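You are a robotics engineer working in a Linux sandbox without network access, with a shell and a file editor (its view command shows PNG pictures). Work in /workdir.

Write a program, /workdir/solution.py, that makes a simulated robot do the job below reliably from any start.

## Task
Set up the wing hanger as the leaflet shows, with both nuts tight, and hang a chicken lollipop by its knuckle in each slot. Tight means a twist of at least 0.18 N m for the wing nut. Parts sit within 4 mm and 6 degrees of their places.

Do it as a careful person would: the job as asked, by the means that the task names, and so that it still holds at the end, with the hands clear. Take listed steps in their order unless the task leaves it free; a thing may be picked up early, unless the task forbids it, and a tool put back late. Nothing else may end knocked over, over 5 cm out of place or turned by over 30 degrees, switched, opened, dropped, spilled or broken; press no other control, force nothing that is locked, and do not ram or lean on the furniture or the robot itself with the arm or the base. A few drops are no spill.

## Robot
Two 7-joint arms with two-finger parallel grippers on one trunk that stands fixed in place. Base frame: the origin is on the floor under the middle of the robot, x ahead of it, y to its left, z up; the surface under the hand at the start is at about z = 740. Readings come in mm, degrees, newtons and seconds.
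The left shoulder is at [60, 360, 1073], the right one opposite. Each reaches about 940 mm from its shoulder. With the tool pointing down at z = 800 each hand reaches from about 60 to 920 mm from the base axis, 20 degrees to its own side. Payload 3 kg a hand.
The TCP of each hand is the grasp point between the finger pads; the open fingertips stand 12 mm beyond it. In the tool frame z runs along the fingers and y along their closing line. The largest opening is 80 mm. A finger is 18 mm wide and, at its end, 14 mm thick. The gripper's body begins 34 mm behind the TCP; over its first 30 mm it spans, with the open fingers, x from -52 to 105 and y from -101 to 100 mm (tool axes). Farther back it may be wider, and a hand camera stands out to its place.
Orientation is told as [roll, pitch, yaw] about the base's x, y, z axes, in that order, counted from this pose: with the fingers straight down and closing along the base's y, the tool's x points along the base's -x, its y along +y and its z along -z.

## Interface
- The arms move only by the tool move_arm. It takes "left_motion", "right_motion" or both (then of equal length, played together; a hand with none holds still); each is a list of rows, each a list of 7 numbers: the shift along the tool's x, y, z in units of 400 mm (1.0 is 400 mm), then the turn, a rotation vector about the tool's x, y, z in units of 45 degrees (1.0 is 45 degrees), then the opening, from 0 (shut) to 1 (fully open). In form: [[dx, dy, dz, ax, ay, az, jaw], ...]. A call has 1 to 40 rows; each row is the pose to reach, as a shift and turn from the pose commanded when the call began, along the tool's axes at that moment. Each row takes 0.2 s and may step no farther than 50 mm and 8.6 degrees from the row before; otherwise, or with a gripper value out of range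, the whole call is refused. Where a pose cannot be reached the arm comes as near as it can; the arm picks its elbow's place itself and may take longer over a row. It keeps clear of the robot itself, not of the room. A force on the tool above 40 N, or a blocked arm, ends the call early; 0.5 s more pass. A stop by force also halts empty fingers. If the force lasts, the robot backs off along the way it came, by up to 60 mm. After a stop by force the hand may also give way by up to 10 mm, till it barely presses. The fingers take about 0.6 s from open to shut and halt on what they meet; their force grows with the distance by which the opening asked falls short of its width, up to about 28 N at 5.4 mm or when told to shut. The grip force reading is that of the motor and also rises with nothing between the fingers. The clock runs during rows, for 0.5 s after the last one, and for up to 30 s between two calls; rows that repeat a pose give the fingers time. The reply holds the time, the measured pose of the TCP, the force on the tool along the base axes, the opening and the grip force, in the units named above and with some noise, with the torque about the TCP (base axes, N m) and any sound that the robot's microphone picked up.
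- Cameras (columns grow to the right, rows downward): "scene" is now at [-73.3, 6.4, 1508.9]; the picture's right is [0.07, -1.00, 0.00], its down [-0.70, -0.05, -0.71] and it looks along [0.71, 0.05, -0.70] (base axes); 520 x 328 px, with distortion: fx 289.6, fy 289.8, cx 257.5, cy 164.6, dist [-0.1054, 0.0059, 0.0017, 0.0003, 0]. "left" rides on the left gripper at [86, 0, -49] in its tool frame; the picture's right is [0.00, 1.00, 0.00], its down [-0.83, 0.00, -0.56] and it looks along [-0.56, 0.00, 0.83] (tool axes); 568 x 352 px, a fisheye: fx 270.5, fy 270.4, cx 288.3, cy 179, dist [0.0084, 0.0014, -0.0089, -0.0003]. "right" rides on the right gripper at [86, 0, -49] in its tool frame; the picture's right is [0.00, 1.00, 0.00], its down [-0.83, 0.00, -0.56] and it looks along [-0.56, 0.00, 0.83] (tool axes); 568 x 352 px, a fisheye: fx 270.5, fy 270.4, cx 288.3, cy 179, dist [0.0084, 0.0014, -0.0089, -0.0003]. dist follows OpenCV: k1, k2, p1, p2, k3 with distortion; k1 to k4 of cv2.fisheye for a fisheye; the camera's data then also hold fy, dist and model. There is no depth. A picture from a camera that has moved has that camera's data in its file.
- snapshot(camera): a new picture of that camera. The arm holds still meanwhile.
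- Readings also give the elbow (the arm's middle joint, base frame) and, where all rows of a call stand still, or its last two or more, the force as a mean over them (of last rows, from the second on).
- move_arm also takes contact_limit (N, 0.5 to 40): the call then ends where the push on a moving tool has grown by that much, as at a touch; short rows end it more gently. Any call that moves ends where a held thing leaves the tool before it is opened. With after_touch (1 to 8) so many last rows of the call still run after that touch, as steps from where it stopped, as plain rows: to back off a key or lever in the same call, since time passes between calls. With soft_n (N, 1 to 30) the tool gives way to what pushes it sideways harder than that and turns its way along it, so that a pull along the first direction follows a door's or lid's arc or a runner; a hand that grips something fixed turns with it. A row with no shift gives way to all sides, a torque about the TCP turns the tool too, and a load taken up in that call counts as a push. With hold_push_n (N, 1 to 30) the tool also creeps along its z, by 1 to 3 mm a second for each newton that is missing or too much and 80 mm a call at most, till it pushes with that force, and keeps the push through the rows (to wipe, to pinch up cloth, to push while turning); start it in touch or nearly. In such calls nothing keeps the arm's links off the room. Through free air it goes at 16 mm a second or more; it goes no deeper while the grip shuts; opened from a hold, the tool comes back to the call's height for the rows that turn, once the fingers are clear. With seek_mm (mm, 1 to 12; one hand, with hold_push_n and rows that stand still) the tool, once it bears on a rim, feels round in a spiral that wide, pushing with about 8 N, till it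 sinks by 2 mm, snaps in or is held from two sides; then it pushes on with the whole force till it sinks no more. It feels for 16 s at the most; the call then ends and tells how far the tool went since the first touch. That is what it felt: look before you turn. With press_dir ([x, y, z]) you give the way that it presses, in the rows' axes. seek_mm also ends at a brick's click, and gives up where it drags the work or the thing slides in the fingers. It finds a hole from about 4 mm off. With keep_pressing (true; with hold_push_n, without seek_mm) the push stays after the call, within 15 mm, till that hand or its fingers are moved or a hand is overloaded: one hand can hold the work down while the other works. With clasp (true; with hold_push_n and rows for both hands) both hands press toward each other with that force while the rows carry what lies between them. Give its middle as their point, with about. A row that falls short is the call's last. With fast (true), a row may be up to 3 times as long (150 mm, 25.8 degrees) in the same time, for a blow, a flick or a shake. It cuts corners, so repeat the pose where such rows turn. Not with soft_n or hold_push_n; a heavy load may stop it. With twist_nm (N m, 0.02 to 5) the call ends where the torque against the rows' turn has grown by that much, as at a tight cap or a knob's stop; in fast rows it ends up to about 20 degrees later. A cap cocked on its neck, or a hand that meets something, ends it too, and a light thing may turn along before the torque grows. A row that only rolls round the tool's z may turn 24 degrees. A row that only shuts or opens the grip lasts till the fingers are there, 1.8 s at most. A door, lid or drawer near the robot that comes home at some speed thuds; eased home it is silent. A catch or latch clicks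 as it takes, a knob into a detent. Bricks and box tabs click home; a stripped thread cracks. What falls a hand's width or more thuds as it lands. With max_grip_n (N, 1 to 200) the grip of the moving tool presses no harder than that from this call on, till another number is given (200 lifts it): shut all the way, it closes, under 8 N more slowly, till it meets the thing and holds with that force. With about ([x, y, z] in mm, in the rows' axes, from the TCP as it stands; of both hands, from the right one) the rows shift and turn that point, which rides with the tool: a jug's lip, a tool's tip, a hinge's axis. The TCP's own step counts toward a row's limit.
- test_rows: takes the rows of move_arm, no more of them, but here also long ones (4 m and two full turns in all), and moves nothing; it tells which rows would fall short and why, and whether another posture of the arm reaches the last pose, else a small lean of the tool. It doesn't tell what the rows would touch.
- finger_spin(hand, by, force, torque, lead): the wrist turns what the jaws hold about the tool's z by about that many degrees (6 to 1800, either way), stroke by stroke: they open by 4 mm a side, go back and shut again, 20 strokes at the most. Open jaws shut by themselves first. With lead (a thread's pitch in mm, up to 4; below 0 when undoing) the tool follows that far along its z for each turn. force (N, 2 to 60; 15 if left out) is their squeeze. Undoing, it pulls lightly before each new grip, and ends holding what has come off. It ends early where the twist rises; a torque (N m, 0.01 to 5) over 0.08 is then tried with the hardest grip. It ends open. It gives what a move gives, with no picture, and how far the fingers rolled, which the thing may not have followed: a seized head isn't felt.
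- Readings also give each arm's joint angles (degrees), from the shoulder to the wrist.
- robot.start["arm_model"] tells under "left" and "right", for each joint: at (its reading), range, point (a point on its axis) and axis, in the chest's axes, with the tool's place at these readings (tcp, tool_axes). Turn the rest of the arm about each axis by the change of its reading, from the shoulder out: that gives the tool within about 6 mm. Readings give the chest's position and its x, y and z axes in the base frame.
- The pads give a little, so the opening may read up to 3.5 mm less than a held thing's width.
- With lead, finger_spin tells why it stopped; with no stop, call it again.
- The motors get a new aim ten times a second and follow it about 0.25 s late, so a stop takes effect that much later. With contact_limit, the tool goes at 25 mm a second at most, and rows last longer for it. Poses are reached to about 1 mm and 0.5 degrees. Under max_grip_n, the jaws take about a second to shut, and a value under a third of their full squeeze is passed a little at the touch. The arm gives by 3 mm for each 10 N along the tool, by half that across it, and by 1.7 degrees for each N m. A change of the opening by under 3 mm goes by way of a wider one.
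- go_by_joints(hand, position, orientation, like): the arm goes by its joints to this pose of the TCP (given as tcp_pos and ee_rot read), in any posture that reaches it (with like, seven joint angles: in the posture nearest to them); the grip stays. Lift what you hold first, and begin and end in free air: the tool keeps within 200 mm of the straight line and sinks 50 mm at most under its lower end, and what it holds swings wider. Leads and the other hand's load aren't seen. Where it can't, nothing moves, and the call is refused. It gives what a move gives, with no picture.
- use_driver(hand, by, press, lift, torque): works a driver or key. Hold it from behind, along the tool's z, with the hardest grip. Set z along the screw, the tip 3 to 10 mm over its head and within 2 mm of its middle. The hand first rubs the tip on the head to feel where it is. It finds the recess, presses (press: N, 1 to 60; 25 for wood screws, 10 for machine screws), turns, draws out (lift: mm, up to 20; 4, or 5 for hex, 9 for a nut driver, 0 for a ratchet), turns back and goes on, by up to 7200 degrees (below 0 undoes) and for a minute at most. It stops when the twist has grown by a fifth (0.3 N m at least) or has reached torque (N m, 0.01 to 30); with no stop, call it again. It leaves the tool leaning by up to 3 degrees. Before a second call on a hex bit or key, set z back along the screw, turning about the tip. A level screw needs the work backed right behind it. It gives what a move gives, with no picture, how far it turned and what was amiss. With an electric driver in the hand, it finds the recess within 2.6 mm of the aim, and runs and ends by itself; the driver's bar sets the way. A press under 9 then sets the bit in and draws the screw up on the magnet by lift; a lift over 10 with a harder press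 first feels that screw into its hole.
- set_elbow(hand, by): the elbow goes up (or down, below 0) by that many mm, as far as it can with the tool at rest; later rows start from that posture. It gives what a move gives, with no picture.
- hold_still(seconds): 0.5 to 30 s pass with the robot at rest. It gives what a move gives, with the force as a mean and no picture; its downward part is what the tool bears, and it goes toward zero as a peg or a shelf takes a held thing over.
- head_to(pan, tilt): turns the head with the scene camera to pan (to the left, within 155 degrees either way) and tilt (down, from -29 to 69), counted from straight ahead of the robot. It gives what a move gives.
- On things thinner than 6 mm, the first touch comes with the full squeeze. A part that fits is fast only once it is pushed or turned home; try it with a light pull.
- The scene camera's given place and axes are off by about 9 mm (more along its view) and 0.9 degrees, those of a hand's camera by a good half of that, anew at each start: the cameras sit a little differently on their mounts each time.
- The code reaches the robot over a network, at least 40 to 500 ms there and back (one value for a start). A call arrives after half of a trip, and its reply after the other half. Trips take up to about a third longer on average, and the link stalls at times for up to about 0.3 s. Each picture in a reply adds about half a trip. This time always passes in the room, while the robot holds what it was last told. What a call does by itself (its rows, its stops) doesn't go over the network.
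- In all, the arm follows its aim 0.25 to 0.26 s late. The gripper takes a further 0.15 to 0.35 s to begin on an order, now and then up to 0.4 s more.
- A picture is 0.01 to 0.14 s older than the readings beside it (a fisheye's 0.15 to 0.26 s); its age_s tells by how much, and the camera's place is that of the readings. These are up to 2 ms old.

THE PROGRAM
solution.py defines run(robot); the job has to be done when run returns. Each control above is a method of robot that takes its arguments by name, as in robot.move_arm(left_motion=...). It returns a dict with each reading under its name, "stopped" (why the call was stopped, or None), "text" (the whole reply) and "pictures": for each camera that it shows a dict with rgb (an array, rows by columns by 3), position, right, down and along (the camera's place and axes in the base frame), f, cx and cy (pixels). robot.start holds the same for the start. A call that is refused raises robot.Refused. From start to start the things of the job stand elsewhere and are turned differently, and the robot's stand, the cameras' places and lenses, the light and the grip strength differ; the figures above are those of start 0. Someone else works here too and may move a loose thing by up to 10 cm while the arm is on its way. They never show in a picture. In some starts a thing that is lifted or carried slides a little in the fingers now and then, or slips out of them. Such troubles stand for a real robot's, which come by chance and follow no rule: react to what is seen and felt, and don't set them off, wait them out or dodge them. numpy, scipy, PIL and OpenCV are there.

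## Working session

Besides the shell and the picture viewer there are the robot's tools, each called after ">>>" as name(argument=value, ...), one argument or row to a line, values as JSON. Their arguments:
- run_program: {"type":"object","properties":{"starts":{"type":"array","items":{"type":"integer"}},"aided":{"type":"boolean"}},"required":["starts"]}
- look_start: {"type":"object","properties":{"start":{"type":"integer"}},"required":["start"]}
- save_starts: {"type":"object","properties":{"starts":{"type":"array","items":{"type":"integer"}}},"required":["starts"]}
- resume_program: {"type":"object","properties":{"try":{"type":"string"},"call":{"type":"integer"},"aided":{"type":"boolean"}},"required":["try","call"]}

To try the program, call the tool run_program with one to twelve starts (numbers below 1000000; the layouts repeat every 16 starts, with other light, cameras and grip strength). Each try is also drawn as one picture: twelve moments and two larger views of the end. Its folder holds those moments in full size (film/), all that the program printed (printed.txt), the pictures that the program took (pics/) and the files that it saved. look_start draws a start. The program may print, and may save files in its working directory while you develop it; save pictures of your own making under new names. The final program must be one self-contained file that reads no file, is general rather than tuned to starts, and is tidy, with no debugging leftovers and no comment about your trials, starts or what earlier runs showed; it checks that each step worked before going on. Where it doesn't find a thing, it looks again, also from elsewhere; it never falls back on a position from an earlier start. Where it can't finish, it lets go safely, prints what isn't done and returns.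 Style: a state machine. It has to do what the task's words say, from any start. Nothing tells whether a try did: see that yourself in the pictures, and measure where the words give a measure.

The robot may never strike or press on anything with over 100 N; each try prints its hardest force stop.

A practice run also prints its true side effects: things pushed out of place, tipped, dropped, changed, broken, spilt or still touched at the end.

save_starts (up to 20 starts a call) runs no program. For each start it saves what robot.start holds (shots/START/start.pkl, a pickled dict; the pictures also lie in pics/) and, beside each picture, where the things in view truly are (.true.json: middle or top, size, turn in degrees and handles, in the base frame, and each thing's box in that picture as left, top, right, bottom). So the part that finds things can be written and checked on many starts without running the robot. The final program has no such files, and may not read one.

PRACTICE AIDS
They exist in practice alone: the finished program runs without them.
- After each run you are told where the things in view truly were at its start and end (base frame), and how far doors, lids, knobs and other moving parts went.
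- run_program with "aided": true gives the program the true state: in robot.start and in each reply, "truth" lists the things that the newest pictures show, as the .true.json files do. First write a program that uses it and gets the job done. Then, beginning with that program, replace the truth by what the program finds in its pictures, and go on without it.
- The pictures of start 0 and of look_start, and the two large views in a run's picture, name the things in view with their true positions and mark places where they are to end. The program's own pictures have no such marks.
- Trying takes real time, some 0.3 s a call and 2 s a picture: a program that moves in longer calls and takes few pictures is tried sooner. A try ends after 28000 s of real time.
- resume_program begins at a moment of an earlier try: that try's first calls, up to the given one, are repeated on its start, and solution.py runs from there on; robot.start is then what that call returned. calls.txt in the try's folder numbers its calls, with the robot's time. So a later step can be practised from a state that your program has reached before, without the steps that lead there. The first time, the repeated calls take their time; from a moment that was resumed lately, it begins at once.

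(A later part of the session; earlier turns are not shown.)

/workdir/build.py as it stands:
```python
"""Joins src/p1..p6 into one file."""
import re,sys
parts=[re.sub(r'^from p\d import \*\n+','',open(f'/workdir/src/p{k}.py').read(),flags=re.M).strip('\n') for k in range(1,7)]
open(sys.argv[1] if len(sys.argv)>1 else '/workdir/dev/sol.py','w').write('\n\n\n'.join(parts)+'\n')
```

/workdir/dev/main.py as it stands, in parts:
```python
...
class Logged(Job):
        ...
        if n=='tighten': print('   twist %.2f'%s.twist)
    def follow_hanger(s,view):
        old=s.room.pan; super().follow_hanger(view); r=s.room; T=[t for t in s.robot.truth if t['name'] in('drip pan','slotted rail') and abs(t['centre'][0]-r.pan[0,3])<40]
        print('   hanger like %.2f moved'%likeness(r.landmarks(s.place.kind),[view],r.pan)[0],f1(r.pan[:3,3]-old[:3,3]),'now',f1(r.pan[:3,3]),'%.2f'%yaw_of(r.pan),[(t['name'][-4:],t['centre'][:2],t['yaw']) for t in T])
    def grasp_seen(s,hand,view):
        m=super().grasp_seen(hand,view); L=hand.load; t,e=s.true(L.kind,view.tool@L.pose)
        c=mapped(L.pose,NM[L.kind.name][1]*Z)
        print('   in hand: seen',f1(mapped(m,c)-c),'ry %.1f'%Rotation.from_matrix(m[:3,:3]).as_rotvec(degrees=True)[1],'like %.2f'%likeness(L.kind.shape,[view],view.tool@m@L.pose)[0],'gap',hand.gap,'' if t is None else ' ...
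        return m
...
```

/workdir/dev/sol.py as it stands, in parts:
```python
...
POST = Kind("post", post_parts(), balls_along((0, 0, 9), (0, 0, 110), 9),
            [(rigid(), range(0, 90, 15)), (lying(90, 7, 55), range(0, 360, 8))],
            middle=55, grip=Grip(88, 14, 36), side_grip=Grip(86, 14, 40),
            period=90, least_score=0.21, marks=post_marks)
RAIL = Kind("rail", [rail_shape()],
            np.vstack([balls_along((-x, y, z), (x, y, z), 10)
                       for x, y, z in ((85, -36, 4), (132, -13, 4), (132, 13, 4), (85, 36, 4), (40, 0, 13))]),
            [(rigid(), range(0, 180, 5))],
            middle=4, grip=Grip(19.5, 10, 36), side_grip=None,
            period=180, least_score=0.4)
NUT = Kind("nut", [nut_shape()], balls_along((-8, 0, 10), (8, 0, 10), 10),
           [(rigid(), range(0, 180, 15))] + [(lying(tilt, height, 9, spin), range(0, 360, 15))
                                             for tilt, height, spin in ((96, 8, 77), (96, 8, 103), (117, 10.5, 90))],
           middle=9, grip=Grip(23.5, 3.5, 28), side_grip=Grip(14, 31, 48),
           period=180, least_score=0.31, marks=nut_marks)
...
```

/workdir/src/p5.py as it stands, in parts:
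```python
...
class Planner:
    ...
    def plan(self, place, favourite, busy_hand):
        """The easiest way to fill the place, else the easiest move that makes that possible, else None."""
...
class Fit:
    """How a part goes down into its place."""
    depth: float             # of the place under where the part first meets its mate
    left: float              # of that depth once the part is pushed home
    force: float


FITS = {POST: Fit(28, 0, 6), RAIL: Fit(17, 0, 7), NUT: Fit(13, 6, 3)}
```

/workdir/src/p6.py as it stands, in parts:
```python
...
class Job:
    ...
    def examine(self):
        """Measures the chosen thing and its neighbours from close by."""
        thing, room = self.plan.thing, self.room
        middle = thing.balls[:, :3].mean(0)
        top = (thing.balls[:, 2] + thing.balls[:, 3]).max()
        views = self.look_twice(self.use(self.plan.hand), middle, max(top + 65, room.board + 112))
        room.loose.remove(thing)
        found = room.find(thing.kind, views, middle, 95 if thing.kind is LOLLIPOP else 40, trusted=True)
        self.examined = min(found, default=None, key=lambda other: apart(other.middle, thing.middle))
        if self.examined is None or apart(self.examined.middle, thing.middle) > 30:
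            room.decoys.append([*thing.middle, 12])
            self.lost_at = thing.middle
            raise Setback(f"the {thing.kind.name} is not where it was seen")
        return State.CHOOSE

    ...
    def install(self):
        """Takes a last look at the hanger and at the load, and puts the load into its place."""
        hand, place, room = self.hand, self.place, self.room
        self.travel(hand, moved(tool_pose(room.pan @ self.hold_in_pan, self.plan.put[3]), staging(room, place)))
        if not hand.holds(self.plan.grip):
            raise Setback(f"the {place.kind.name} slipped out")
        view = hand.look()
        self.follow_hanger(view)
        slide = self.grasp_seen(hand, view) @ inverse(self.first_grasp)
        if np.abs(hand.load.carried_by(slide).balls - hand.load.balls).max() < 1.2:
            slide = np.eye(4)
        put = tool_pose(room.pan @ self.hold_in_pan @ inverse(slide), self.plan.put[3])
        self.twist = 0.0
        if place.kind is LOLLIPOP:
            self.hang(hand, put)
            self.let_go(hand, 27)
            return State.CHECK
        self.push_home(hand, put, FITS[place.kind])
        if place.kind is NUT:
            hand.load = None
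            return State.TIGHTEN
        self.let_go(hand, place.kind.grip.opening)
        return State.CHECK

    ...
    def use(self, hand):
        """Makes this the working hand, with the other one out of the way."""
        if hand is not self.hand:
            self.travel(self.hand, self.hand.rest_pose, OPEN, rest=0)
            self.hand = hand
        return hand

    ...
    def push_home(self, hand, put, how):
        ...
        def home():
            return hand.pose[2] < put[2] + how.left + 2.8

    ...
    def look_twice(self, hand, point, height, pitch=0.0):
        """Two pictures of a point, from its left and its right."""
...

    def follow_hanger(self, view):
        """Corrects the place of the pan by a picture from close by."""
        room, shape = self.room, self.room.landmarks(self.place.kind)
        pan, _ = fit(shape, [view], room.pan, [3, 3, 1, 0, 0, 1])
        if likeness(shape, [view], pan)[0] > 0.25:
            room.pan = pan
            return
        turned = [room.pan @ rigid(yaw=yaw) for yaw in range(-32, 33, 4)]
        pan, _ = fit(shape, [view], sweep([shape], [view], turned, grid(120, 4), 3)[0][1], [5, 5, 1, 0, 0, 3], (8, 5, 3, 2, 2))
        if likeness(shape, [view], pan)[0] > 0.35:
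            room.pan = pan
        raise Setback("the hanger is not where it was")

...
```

View /workdir/v/a.png

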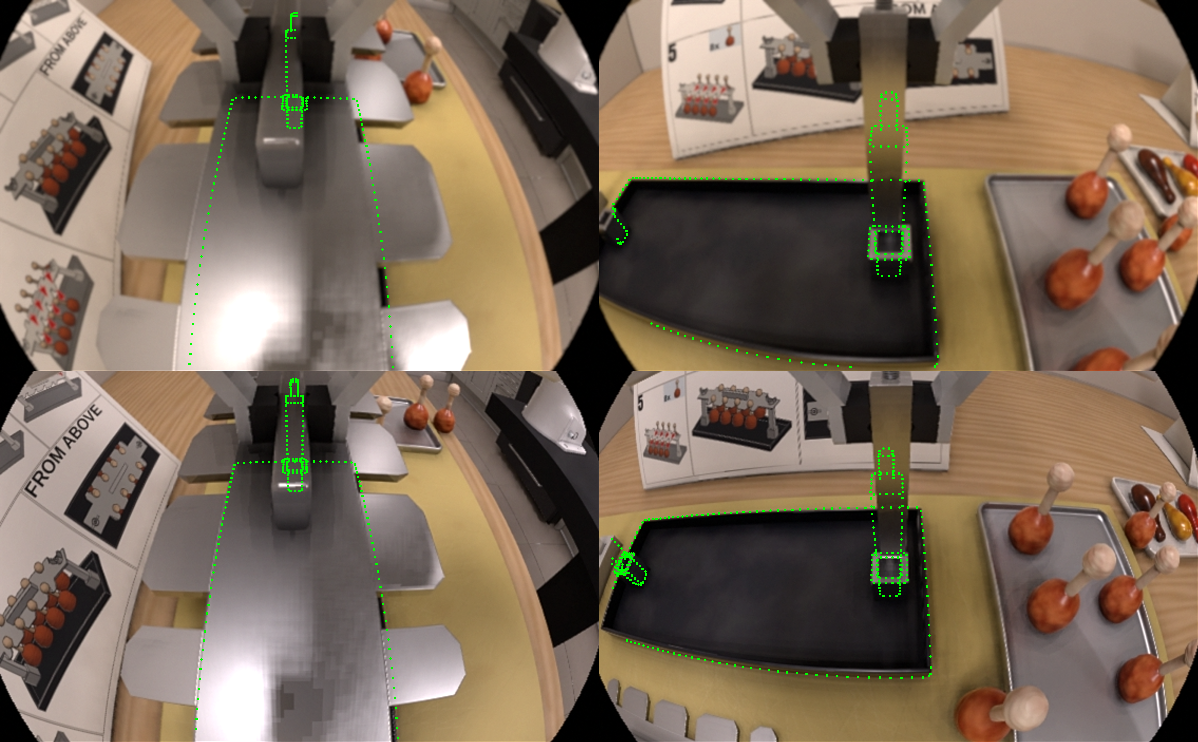

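```bash
cd /workdir; python3 - <<'E'
s=open('src/p6.py').read()
s=s.replace('''        """Measures the chosen thing and its neighbours from close by."""
        thing, room = self.plan.thing, self.room
''','''        """Measures the chosen thing and its neighbours from close by; for the rail, which hides it, the hanger too."""
        thing, room, hand = self.plan.thing, self.room, self.use(self.plan.hand)
        if thing.kind is RAIL:
            self.follow_hanger(self.look_twice(hand, room.pan[:3, 3], room.board + 190))
''').replace("self.look_twice(self.use(self.plan.hand), middle,","self.look_twice(hand, middle,")
s=s.replace('''        self.follow_hanger(view)
''','''        if place.kind is not RAIL:
            self.follow_hanger([view])
''')
a=s.index("    def follow_hanger"); b=s.index("    def grasp_seen")
s=s[:a]+s[a:b].replace("(self, view)","(self, views)").replace("[view]","views").replace("by a picture","by pictures")+s[b:]
s=s.replace("put[2] + how.left + 2.8","put[2] + how.left + how.slack")
open('src/p6.py','w').write(s)
s=open('src/p5.py').read()
s=s.replace('''    force: float


FITS = {POST: Fit(28, 0, 6), RAIL: Fit(17, 0, 7), NUT: Fit(13, 6, 3)}''','''    slack: float             # by how much the hand may stay higher than that
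    force: float


FITS = {POST: Fit(28, 0, 7, 6), RAIL: Fit(17, 0, 4, 7), NUT: Fit(13, 6, 3, 3)}''')
open('src/p5.py','w').write(s)
s=open('dev/main.py').read()
s=s.replace("def follow_hanger(s,view)","def follow_hanger(s,views)").replace("super().follow_hanger(view)","super().follow_hanger(views)").replace("[view],r.pan)","views,r.pan)")
open('dev/main.py','w').write(s)
E
python3 build.py; grep -hE "^   (post|nut|rail|lolli)" runs/017_start1[68]/log.txt | cut -c1-250
```

```text
   post [(23, 215, 0.25), (-45, 214, 0.23)]
   nut [(-188, 222, 0.51), (-115, 397, 0.38, 'L91')]
   rail [(-150, 40, 0.76)]
   lollipop [(-95, -240, 1.19), (-145, -181, 1.15), (-127, -312, 1.21), (-102, -371, 1.13), (3, -409, 1.12), (44, -287, 1.19), (-26, -310, 1.19), (-26, -240, 1.09)]
   post [(24, 215, 0.29), (-45, 214, 0.26)]
   nut [(-219, 302, 0.53), (-165, 198, 0.49)]
   rail [(-158, -2, 0.78)]
   lollipop [(-25, -310, 1.25), (-32, -181, 1.23), (-93, -239, 1.21), (-160, -239, 1.17), (-179, -403, 1.1), (205, -405, 1.14, 'L48'), (25, -242, 1.17)]
```

>>> run_program(
  starts=[8,16,18,31],
  aided=true,
)

```text
start 8: the program ran to its end; ended at 1074 s after 653 calls; force stops 0; side effects: none; picture: runs/018_start8/film.png
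truly, at the start (base frame, mm): hanger post middle [635.0, 275.0, 808.0], turned -90.0 degrees; hanger post middle [705.0, 275.0, 808.0], turned -90.0 degrees; slotted rail middle [530.0, 100.0, 761.0], turned -90.0 degrees; chicken lollipop middle [440.0, -234.0, 782.0], turned -1.0 degrees; chicken lollipop middle [587.0, -250.0, 796.0], turned -90.0 degrees; chicken lollipop middle [654.0, -250.0, 796.0], turned -90.0 degrees; chicken lollipop middle [734.0, -333.0, 788.0], turned -77.0 degrees; chicken lollipop middle [503.0, -206.0, 796.0], turned -179.0 degrees; chicken lollipop middle [587.0, -120.0, 792.0], turned 101.0 degrees; chicken lollipop middle [654.0, -180.0, 796.0], turned -90.0 degrees; chicken lollipop middle [721.0, -180.0, 796.0], turned -90.0 degrees; wing nut middle [424.0, 278.0, 750.0], turned 81.0 degrees; wing nut middle [570.0, 381.0, 760.0], turned -168.0 degrees; steel dish middle [620.0, -215.0, 756.0], turned -90.0 degrees; yellow prep board middle [620.0, 60.0, 755.0], turned -90.0 degrees; drip pan middle [680.0, 60.0, 766.0], turned -90.0 degrees
truly, at the end (base frame, mm): hanger post middle [679.0, -67.0, 812.0], turned -93.0 degrees; hanger post middle [678.0, 183.0, 812.0], turned -93.0 degrees; slotted rail middle [678.0, 58.0, 865.0], turned -90.0 degrees; chicken lollipop middle [705.0, 36.0, 832.0], turned 0.0 degrees; chicken lollipop middle [652.0, 81.0, 832.0], turned -90.0 degrees; chicken lollipop middle [652.0, 126.0, 832.0], turned -90.0 degrees; chicken lollipop middle [650.0, -11.0, 832.0], turned -79.0 degrees; chicken lollipop middle [705.0, 82.0, 832.0], turned -178.0 degrees; chicken lollipop middle [707.0, 127.0, 832.0], turned 86.0 degrees; chicken lollipop middle [709.0, -10.0, 832.0], turned -134.0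 degrees; chicken lollipop middle [652.0, 35.0, 832.0], turned -31.0 degrees; wing nut middle [678.0, 183.0, 868.0], turned -39.0 degrees; wing nut middle [679.0, -67.0, 868.0], turned 123.0 degrees; steel dish middle [620.0, -215.0, 756.0], turned -90.0 degrees
undone [] setbacks 4

start 16: the program ran to its end; ended at 1787 s after 900 calls; force stops 0; side effects: none; picture: runs/018_start16/film.png
truly, at the start (base frame, mm): hanger post middle [685.0, 275.0, 808.0], turned -90.0 degrees; hanger post middle [755.0, 275.0, 808.0], turned -90.0 degrees; slotted rail middle [580.0, 100.0, 761.0], turned -90.0 degrees; chicken lollipop middle [603.0, -252.0, 796.0], turned 78.0 degrees; chicken lollipop middle [629.0, -311.0, 792.0], turned 30.0 degrees; chicken lollipop middle [704.0, -250.0, 796.0], turned -90.0 degrees; chicken lollipop middle [735.0, -349.0, 782.0], turned -114.0 degrees; chicken lollipop middle [584.0, -121.0, 792.0], turned -141.0 degrees; chicken lollipop middle [637.0, -180.0, 796.0], turned -90.0 degrees; chicken lollipop middle [704.0, -180.0, 796.0], turned -90.0 degrees; chicken lollipop middle [775.0, -227.0, 796.0], turned -87.0 degrees; wing nut middle [542.0, 283.0, 760.0], turned -149.0 degrees; wing nut middle [615.0, 459.0, 747.0], turned 179.0 degrees; steel dish middle [670.0, -215.0, 756.0], turned -90.0 degrees; yellow prep board middle [670.0, 60.0, 755.0], turned -90.0 degrees; drip pan middle [730.0, 60.0, 766.0], turned -90.0 degrees
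truly, at the end (base frame, mm): hanger post middle [731.0, -65.0, 812.0], turned -92.0 degrees; hanger post middle [731.0, 185.0, 812.0], turned -93.0 degrees; slotted rail middle [731.0, 59.0, 865.0], turned -90.0 degrees; chicken lollipop middle [758.0, 36.0, 832.0], turned 93.0 degrees; chicken lollipop middle [702.0, -10.0, 832.0], turned 31.0 degrees; chicken lollipop middle [701.0, 81.0, 832.0], turned -89.0 degrees; chicken lollipop middle [702.0, 37.0, 832.0], turned -113.0 degrees; chicken lollipop middle [758.0, 128.0, 832.0], turned -141.0 degrees; chicken lollipop middle [758.0, 81.0, 832.0], turned -32.0 degrees; chicken lollipop middle [699.0, 128.0, 832.0], turned -119.0 degrees; chicken lollipop middle [757.0, -10.0, 832.0], turned -87.0 degrees; wing nut middle [731.0, -65.0, 868.0], turned -166.0 degrees; wing nut middle [731.0, 185.0, 868.0], turned -37.0 degrees
undone ['the left wing nut', 'the lollipop in far slot 1'] setbacks 15

start 18: the program ran to its end; ended at 692 s after 354 calls; force stops 0; side effects: none; picture: runs/018_start18/film.png
truly, at the start (base frame, mm): hanger post middle [635.0, 175.0, 808.0], turned -90.0 degrees; hanger post middle [705.0, 175.0, 808.0], turned -90.0 degrees; slotted rail middle [522.0, -42.0, 761.0], turned 86.0 degrees; chicken lollipop middle [501.0, -444.0, 782.0], turned -100.0 degrees; chicken lollipop middle [605.0, -512.0, 754.0], turned -36.0 degrees; chicken lollipop middle [654.0, -350.0, 796.0], turned -90.0 degrees; chicken lollipop middle [902.0, -427.0, 754.0], turned -38.0 degrees; chicken lollipop middle [520.0, -280.0, 796.0], turned -90.0 degrees; chicken lollipop middle [587.0, -280.0, 796.0], turned -90.0 degrees; chicken lollipop middle [648.0, -222.0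, 792.0], turned -172.0 degrees; chicken lollipop middle [706.0, -283.0, 796.0], turned 172.0 degrees; wing nut middle [514.0, 159.0, 760.0], turned -160.0 degrees; wing nut middle [461.0, 263.0, 760.0], turned 24.0 degrees; steel dish middle [620.0, -315.0, 756.0], turned -90.0 degrees; drip pan middle [680.0, -40.0, 766.0], turned -90.0 degrees; yellow prep board middle [620.0, -40.0, 755.0], turned -90.0 degrees
truly, at the end (base frame, mm): hanger post middle [680.0, -164.0, 812.0], turned -89.0 degrees; hanger post middle [681.0, 86.0, 812.0], turned -90.0 degrees; slotted rail middle [680.0, -39.0, 865.0], turned 90.0 degrees; chicken lollipop middle [501.0, -444.0, 782.0], turned -100.0 degrees; chicken lollipop middle [605.0, -512.0, 754.0], turned -36.0 degrees; chicken lollipop middle [654.0, -350.0, 796.0], turned -90.0 degrees; chicken lollipop middle [902.0, -427.0, 754.0], turned -38.0 degrees; chicken lollipop middle [520.0, -280.0, 796.0], turned -90.0 degrees; chicken lollipop middle [587.0, -280.0, 796.0], turned -90.0 degrees; chicken lollipop middle [648.0, -222.0, 792.0], turned -172.0 degrees; chicken lollipop middle [706.0, -283.0, 796.0], turned 172.0 degrees; wing nut middle [510.0, 139.0, 760.0], turned 180.0 degrees; wing nut middle [461.0, 263.0, 760.0], turned 24.0 degrees; steel dish middle [620.0, -315.0, 756.0], turned -90.0 degrees
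undone ['the right wing nut', 'the left wing nut'] setbacks 18

start 31: the program ran to its end; ended at 1269 s after 718 calls; force stops 0; side effects: none; picture: runs/018_start31/film.png
truly, at the start (base frame, mm): hanger post middle [635.0, 325.0, 808.0], turned -90.0 degrees; hanger post middle [705.0, 325.0, 808.0], turned -90.0 degrees; slotted rail middle [534.0, 246.0, 761.0], turned -99.0 degrees; chicken lollipop middle [520.0, -200.0, 796.0], turned -90.0 degrees; chicken lollipop middle [587.0, -200.0, 796.0], turned -90.0 degrees; chicken lollipop middle [654.0, -200.0, 796.0], turned -90.0 degrees; chicken lollipop middle [872.0, -184.0, 754.0], turned -79.0 degrees; chicken lollipop middle [516.0, -110.0, 796.0], turned 95.0 degrees; chicken lollipop middle [618.0, -68.0, 792.0], turned 81.0 degrees; chicken lollipop middle [654.0, -130.0, 796.0], turned -90.0 degrees; chicken lollipop middle [721.0, -130.0, 796.0], turned -90.0 degrees; wing nut middle [488.0, 427.0, 760.0], turned 32.0 degrees; wing nut middle [544.0, 506.0, 747.0], turned 174.0 degrees; steel dish middle [620.0, -165.0, 756.0], turned -90.0 degrees; yellow prep board middle [620.0, 110.0, 755.0], turned -90.0 degrees; drip pan middle [680.0, 110.0, 766.0], turned -90.0 degrees
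truly, at the end (base frame, mm): hanger post middle [680.0, -14.0, 812.0], turned -93.0 degrees; hanger post middle [680.0, 236.0, 812.0], turned -93.0 degrees; slotted rail middle [679.0, 112.0, 865.0], turned 90.0 degrees; chicken lollipop middle [706.0, 182.0, 832.0], turned -90.0 degrees; chicken lollipop middle [705.0, 42.0, 832.0], turned -90.0 degrees; chicken lollipop middle [651.0, 135.0, 832.0], turned -89.0 degrees; chicken lollipop middle [872.0, -184.0, 754.0], turned -79.0 degrees; chicken lollipop middle [707.0, 136.0, 832.0], turned 95.0 degrees; chicken lollipop middle [652.0, 180.0, 832.0], turned 51.0 degrees; chicken lollipop middle [705.0, 90.0, 832.0], turned -150.0 degrees; chicken lollipop middle [651.0, 89.0, 832.0], turned -31.0 degrees; wing nut middle [680.0, -14.0, 868.0], turned -51.0 degrees; wing nut middle [680.0, 236.0, 868.0], turned -32.0 degrees; steel dish middle [620.0, -165.0, 756.0], turned -90.0 degrees
undone ['the lollipop in near slot 4'] setbacks 5
```

```bash
cd /workdir/runs; sed -n '/EXAMINE the rail/,/EXAMINE the lollipop in far slot 3/p' 018_start8/log.txt | sed -e "s/; cmd now.*//" | cut -c1-210; grep -h "^the" 018_start8/log.txt
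```

```text
236s [122] EXAMINE the rail 
   hanger like 0.56 moved [-0.1 0.0 0.5] now [680.2 60.1 750.7] -0.04 [(' pan', [680.0, 60.0], -90.0)]
   score 0.75 err [0.6 0.1 0.7] dyaw 0.1
244s [130] PICK  left  [530.6 100.1 770.2 -89.9 0.2 -0.3] > [680.2 60.1 874.2 -90.0 0.0 0.0] cost 5
   in hand: seen [0.5 0.0 -0.4] ry -0.5 like 0.57 gap 9.9 true [0.3 0.2 0.6] tilt 0
266s [144] INSTALL  
   in hand: seen [0.6 0.0 -0.4] ry -0.4 like 0.54 gap 9.9 true [0.5 0.2 0.6] tilt 0
   [151] 277s l [679.7, 59.8, 874.2] [0.3, 0.1, -89.9] F [-0.3, 0.5, -3.4] T [0.09, -0.04, -0.01] gap 9.9 >> ['stopped in row 8 (left hand): TOUCH
280s [153] CHECK  
   seated rail like 0.53 miss [-0.0 0.4 0.4] true [-0.2 0.9 -0.7] tilt 0
285s [157] EXAMINE the right wing nut 
   score 0.46 err [-0.0 0.0 0.5] dyaw -0.3
289s [161] PICK  left  [570.0 381.0 774.0 11.7 0.0 0.0] > [680.1 -64.9 882.2 -24.4 0.0 0.0] cost 6
   in hand: seen [-0.7 0.0 0.1] ry 0.2 like 0.34 gap 3.3 true [-0.8 0.3 1.2] tilt 0
306s [174] INSTALL  
the right wing nut: the hanger is not where it was
311s [176] RECOVER  
321s [178] INSTALL  
the right wing nut: the hanger is not where it was
322s [180] RECOVER  
329s [182] INSTALL  
the right wing nut: the hanger is not where it was
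331s [184] RECOVER  
336s [186] SET_DOWN  
   [188] 344s l [546.4, 400.5, 774.6] [-0.1, 0.1, -0.1] F [-0.2, -0.2, -0.5] T [-0.03, -0.02, 0.02] gap 3.3 >> ['stopped in row 10 (left hand): TOUCH
348s [191] EXAMINE the right wing nut 
   score 0.48 err [-0.0 0.1 0.4] dyaw -0.4
352s [195] PICK  left  [547.0 400.1 773.9 -0.4 0.0 0.0] > [680.1 -64.9 882.2 -24.4 0.0 0.0] cost 6
   in hand: seen [-0.4 0.0 -1.5] ry 2.2 like 0.37 gap 3.4 true [-0.9 0.2 -0.2] tilt 1
370s [208] INSTALL  
   hanger like 0.27 moved [-0.0 0.1 -0.2] now [680.1 60.2 750.4] 0.00 [('rail', [680.0, 61.0], -90.0), (' pan', [680.0, 60.0], -90.0)]
   in hand: seen [-0.5 0.0 -1.5] ry -0.8 like 0.49 gap 3.4 true [-0.7 0.3 -0.6] tilt 1
   [214] 380s l [679.7, -64.0, 887.0] [0.3, 0.0, -24.3] F [-0.3, -1.4, 0.1] T [-0.01, 0.01, -0.01] gap 3.4 >> ['stopped in row 5 (left hand): TOUCH
380s [214] TIGHTEN  
   [263] 486s l [679.4, -64.8, 884.1] [0.5, 0.0, -34.9] F [0.9, 0.7, 0.6] T [0.07, 0.01, -0.09] gap 3.2 >> ['stopped in row 6 (left hand): the torque grew by the amount ']
   twist 0.35
505s [278] CHECK  
   seated nut like 0.23 miss [-1.2 -0.5 -0.1] true [-1.1 0.8 -0.4] tilt 0
509s [282] EXAMINE the left wing nut 
   score 0.53 err [0.3 -0.1 0.5] dyaw -0.4
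515s [286] PICK  left  [424.3 277.9 764.0 80.6 0.0 0.0] > [680.1 185.2 881.9 -5.7 0.0 0.0] cost 5
   in hand: seen [-1.3 0.0 0.1] ry -0.4 like 0.19 gap 3.6 true [-0.3 -0.5 -0.0] tilt 0
535s [297] INSTALL  
   hanger like 0.27 moved [-0.3 0.2 -0.5] now [679.8 60.3 749.9] -0.11 [('rail', [679.0, 61.0], -90.0), (' pan', [680.0, 61.0], -90.0)]
   in hand: seen [-0.7 0.0 -0.7] ry -0.6 like 0.43 gap 3.6 true [-0.2 -0.1 -0.6] tilt 0
   [303] 544s l [679.9, 184.4, 892.5] [0.1, -0.1, -6.1] F [-0.1, -0.3, -0.5] T [-0.03, -0.01, 0.0] gap 3.6 >> ['stopped in row 3 (left hand): TOUCH
   [304] 562s l [679.3, 184.1, 886.0] [-0.3, -0.6, -7.0] F [0.4, 0.3, 7.2] T [-0.01, 0.06, 0.06] gap 3.6 >> ['the left tool went since the first touch: [-0.8, -0.8, -1.0]']
562s [304] TIGHTEN  
the left wing nut: the fingers missed the nut's wings
569s [308] RECOVER  
573s [311] CHECK  
   seated nut like 0.34 miss [-0.1 -2.8 6.3] true [-0.1 -2.3 6.1] tilt 0
588s [321] TIGHTEN  
   [366] 681s l [679.5, 182.8, 883.4] [-0.1, -0.2, -12.7] F [-0.9, -1.1, 0.3] T [-0.04, -0.01, 0.03] gap 3.3 >> ['stopped in row 6 (left hand): the torque grew by the amount ']
   twist 0.31
702s [382] CHECK  
   seated nut like 0.28 miss [0.7 -2.8 0.1] true [-0.1 -3.3 0.1] tilt 0
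705s [386] EXAMINE the lollipop in far slot 1 
   score 1.18 err [-0.6 0.0 2.2]
711s [390] PICK  left  [586.4 -120.0 831.2 15.0 0.0 0.0] > [707.0 129.3 868.9 -0.1 0.0 0.0] cost 10
   in hand: seen [0.0 0.0 0.4] ry 0.2 like 0.51 gap 15.7 true [0.1 -0.1 2.7] tilt 0
730s [403] INSTALL  
   hanger like 0.28 moved [-0.4 -0.1 0.7] now [679.4 60.3 750.6] 0.02 [('rail', [679.0, 58.0], -90.0), (' pan', [680.0, 57.0], -90.0)]
   in hand: seen [1.2 0.0 -0.0] ry 0.5 like 0.37 gap 15.7 true [-0.3 0.1 2.3] tilt 0
   [410] 742s l [718.9, 128.1, 877.1] [-0.1, -0.2, 0.0] F [1.3, -0.9, -0.7] T [-0.01, -0.01, 0.02] gap 15.7 >> ['stopped in row 6 (left hand): TOUCH
   [416] 749s l [720.9, 130.3, 877.4] [0.0, -0.2, 0.1] F [0.5, 0.7, 0.5] T [0.0, 0.03, 0.0] gap 15.7 >> ['stopped in row 5 (left hand): TOUCH
   [420] 754s l [707.8, 126.8, 871.6] [0.0, -0.2, 0.0] F [-0.1, 0.5, -0.2] T [0.01, 0.01, -0.01] gap 15.7 >> ['stopped in row 4 (left hand): TOUCH
757s [422] CHECK  
   seated lollipop like 0.41 miss [1.5 -2.3 0.5] true [0.6 -2.3 -0.6] tilt 0
760s [426] EXAMINE the lollipop in far slot 2 
   score 1.21 err [1.1 -0.1 0.5]
766s [430] PICK  left  [504.1 -206.1 833.5 0.2 0.0 0.0] > [706.4 83.3 869.6 0.0 0.0 0.0] cost 11
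   in hand: seen [-0.6 0.0 -0.4] ry 0.5 like 0.57 gap 15.7 true [0.6 0.1 0.9] tilt 0
786s [444] INSTALL  
   hanger like 0.54 moved [-1.0 -2.0 0.5] now [678.4 58.3 751.1] 0.36 [('rail', [678.0, 58.0], -90.0), (' pan', [679.0, 58.0], -90.0)]
   in hand: seen [-0.3 0.0 -1.0] ry 0.1 like 0.40 gap 15.7 true [-0.2 -0.5 0.2] tilt 0
   [452] 800s l [705.8, 81.9, 870.3] [-0.2, -0.1, 0.7] F [0.3, -1.2, 0.6] T [0.01, 0.0, 0.02] gap 15.7 >> ['stopped in row 5 (left hand): TOUCH
802s [454] CHECK  
   seated lollipop like 0.36 miss [0.7 0.9 0.2] true [-0.3 0.6 -1.1] tilt 0
806s [458] EXAMINE the lollipop in far slot 3 
the right wing nut: the hanger is not where it was
the right wing nut: the hanger is not where it was
the right wing nut: the hanger is not where it was
the left wing nut: the fingers missed the nut's wings
```

```bash
cd /workdir/runs; for r in 16 18 31; do echo == $r; grep -h "^the" 018_start$r/log.txt | uniq -c; done; grep -h "seated" 018_*/log.txt | grep -v post | cut -c1-100 | sort | awk '{k=$2 $3; c[k]++; if(c[k]<=14) print}'
```

```text
== 16
      2 the right wing nut: the nut is not where it was seen
      4 the right wing nut: the hanger is not where it was
      1 the lollipop in near slot 1: the hanger is not where it was
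      6 the lollipop in near slot 4: the hanger is not where it was
      2 the left wing nut: no nut is to be found within reach
== 18
      9 the right wing nut: the hanger is not where it was
      9 the left wing nut: the hanger is not where it was
== 31
      1 the left post: it does not go into its place
      1 the lollipop in near slot 2: the right arm stopped: stopped in row 1 (right hand): the held thing left the tool; the commanded pose is now the measured one
      3 the lollipop in near slot 4: no lollipop is to be found within reach
   seated lollipop NO true [4.6 -2.7 -0.7] tilt 0
   seated lollipop NO true [5.6 -1.7 -0.7] tilt 0
   seated lollipop like 0.34 miss [2.3 1.0 0.2] true [1.6 0.5 -0.9] tilt 0
   seated lollipop like 0.34 miss [2.8 1.0 1.3] true [4.1 0.8 -0.6] tilt 0
   seated lollipop like 0.35 miss [0.1 -0.5 0.4] true [0.1 -0.5 -1.1] tilt 0
   seated lollipop like 0.36 miss [0.7 0.9 0.2] true [-0.3 0.6 -1.1] tilt 0
   seated lollipop like 0.36 miss [1.8 -1.3 -0.4] true [2.5 -0.2 -0.6] tilt 0
   seated lollipop like 0.37 miss [1.4 -2.0 -0.9] true [1.4 -1.7 -0.7] tilt 0
   seated lollipop like 0.38 miss [-0.4 -0.3 -0.6] true [0.2 0.2 -0.3] tilt 0
   seated lollipop like 0.38 miss [-0.5 0.0 0.2] true [-0.5 0.4 -1.0] tilt 0
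   seated lollipop like 0.40 miss [1.2 1.2 0.1] true [0.2 0.8 -0.6] tilt 0
   seated lollipop like 0.40 miss [3.4 0.3 0.7] true [3.6 0.4 0.1] tilt 0
   seated lollipop like 0.41 miss [1.5 -2.3 0.5] true [0.6 -2.3 -0.6] tilt 0
   seated lollipop like 0.42 miss [-1.0 -0.5 0.7] true [-1.3 -0.1 -0.5] tilt 0
   seated lollipop like 0.42 miss [1.7 0.9 0.3] true [0.4 0.8 -0.6] tilt 0
   seated lollipop like 0.42 miss [3.2 -1.5 1.3] true [3.5 -1.7 -0.7] tilt 0
   seated nut NO true [6.9 -0.1 -0.7] tilt 0
   seated nut like 0.21 miss [1.5 -0.2 -0.1] true [1.1 -0.1 -0.7] tilt 0
   seated nut like 0.23 miss [-1.2 -0.5 -0.1] true [-1.1 0.8 -0.4] tilt 0
   seated nut like 0.23 miss [0.7 0.3 0.5] true [0.2 0.6 0.2] tilt 0
   seated nut like 0.27 miss [-0.3 0.1 0.5] true [0.1 0.3 -0.5] tilt 0
   seated nut like 0.27 miss [0.7 1.1 -0.5] true [1.2 1.0 -0.2] tilt 0
   seated nut like 0.28 miss [-0.6 -0.1 0.9] true [0.4 0.1 -0.2] tilt 0
   seated nut like 0.28 miss [0.7 -2.8 0.1] true [-0.1 -3.3 0.1] tilt 0
   seated nut like 0.31 miss [1.3 -0.3 -0.8] true [0.9 -0.2 -0.6] tilt 0
   seated nut like 0.34 miss [-0.1 -2.8 6.3] true [-0.1 -2.3 6.1] tilt 0
   seated nut like 0.34 miss [2.1 -0.3 -0.4] true [0.7 -0.2 -0.6] tilt 0
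   seated rail like 0.48 miss [-0.5 0.7 1.1] true [-0.6 0.2 -0.5] tilt 0
   seated rail like 0.52 miss [-0.7 -0.2 1.0] true [-0.2 0.7 -0.6] tilt 0
   seated rail like 0.52 miss [0.6 -0.3 1.1] true [0.4 -0.6 0.0] tilt 0
   seated rail like 0.53 miss [-0.0 0.4 0.4] true [-0.2 0.9 -0.7] tilt 0
```

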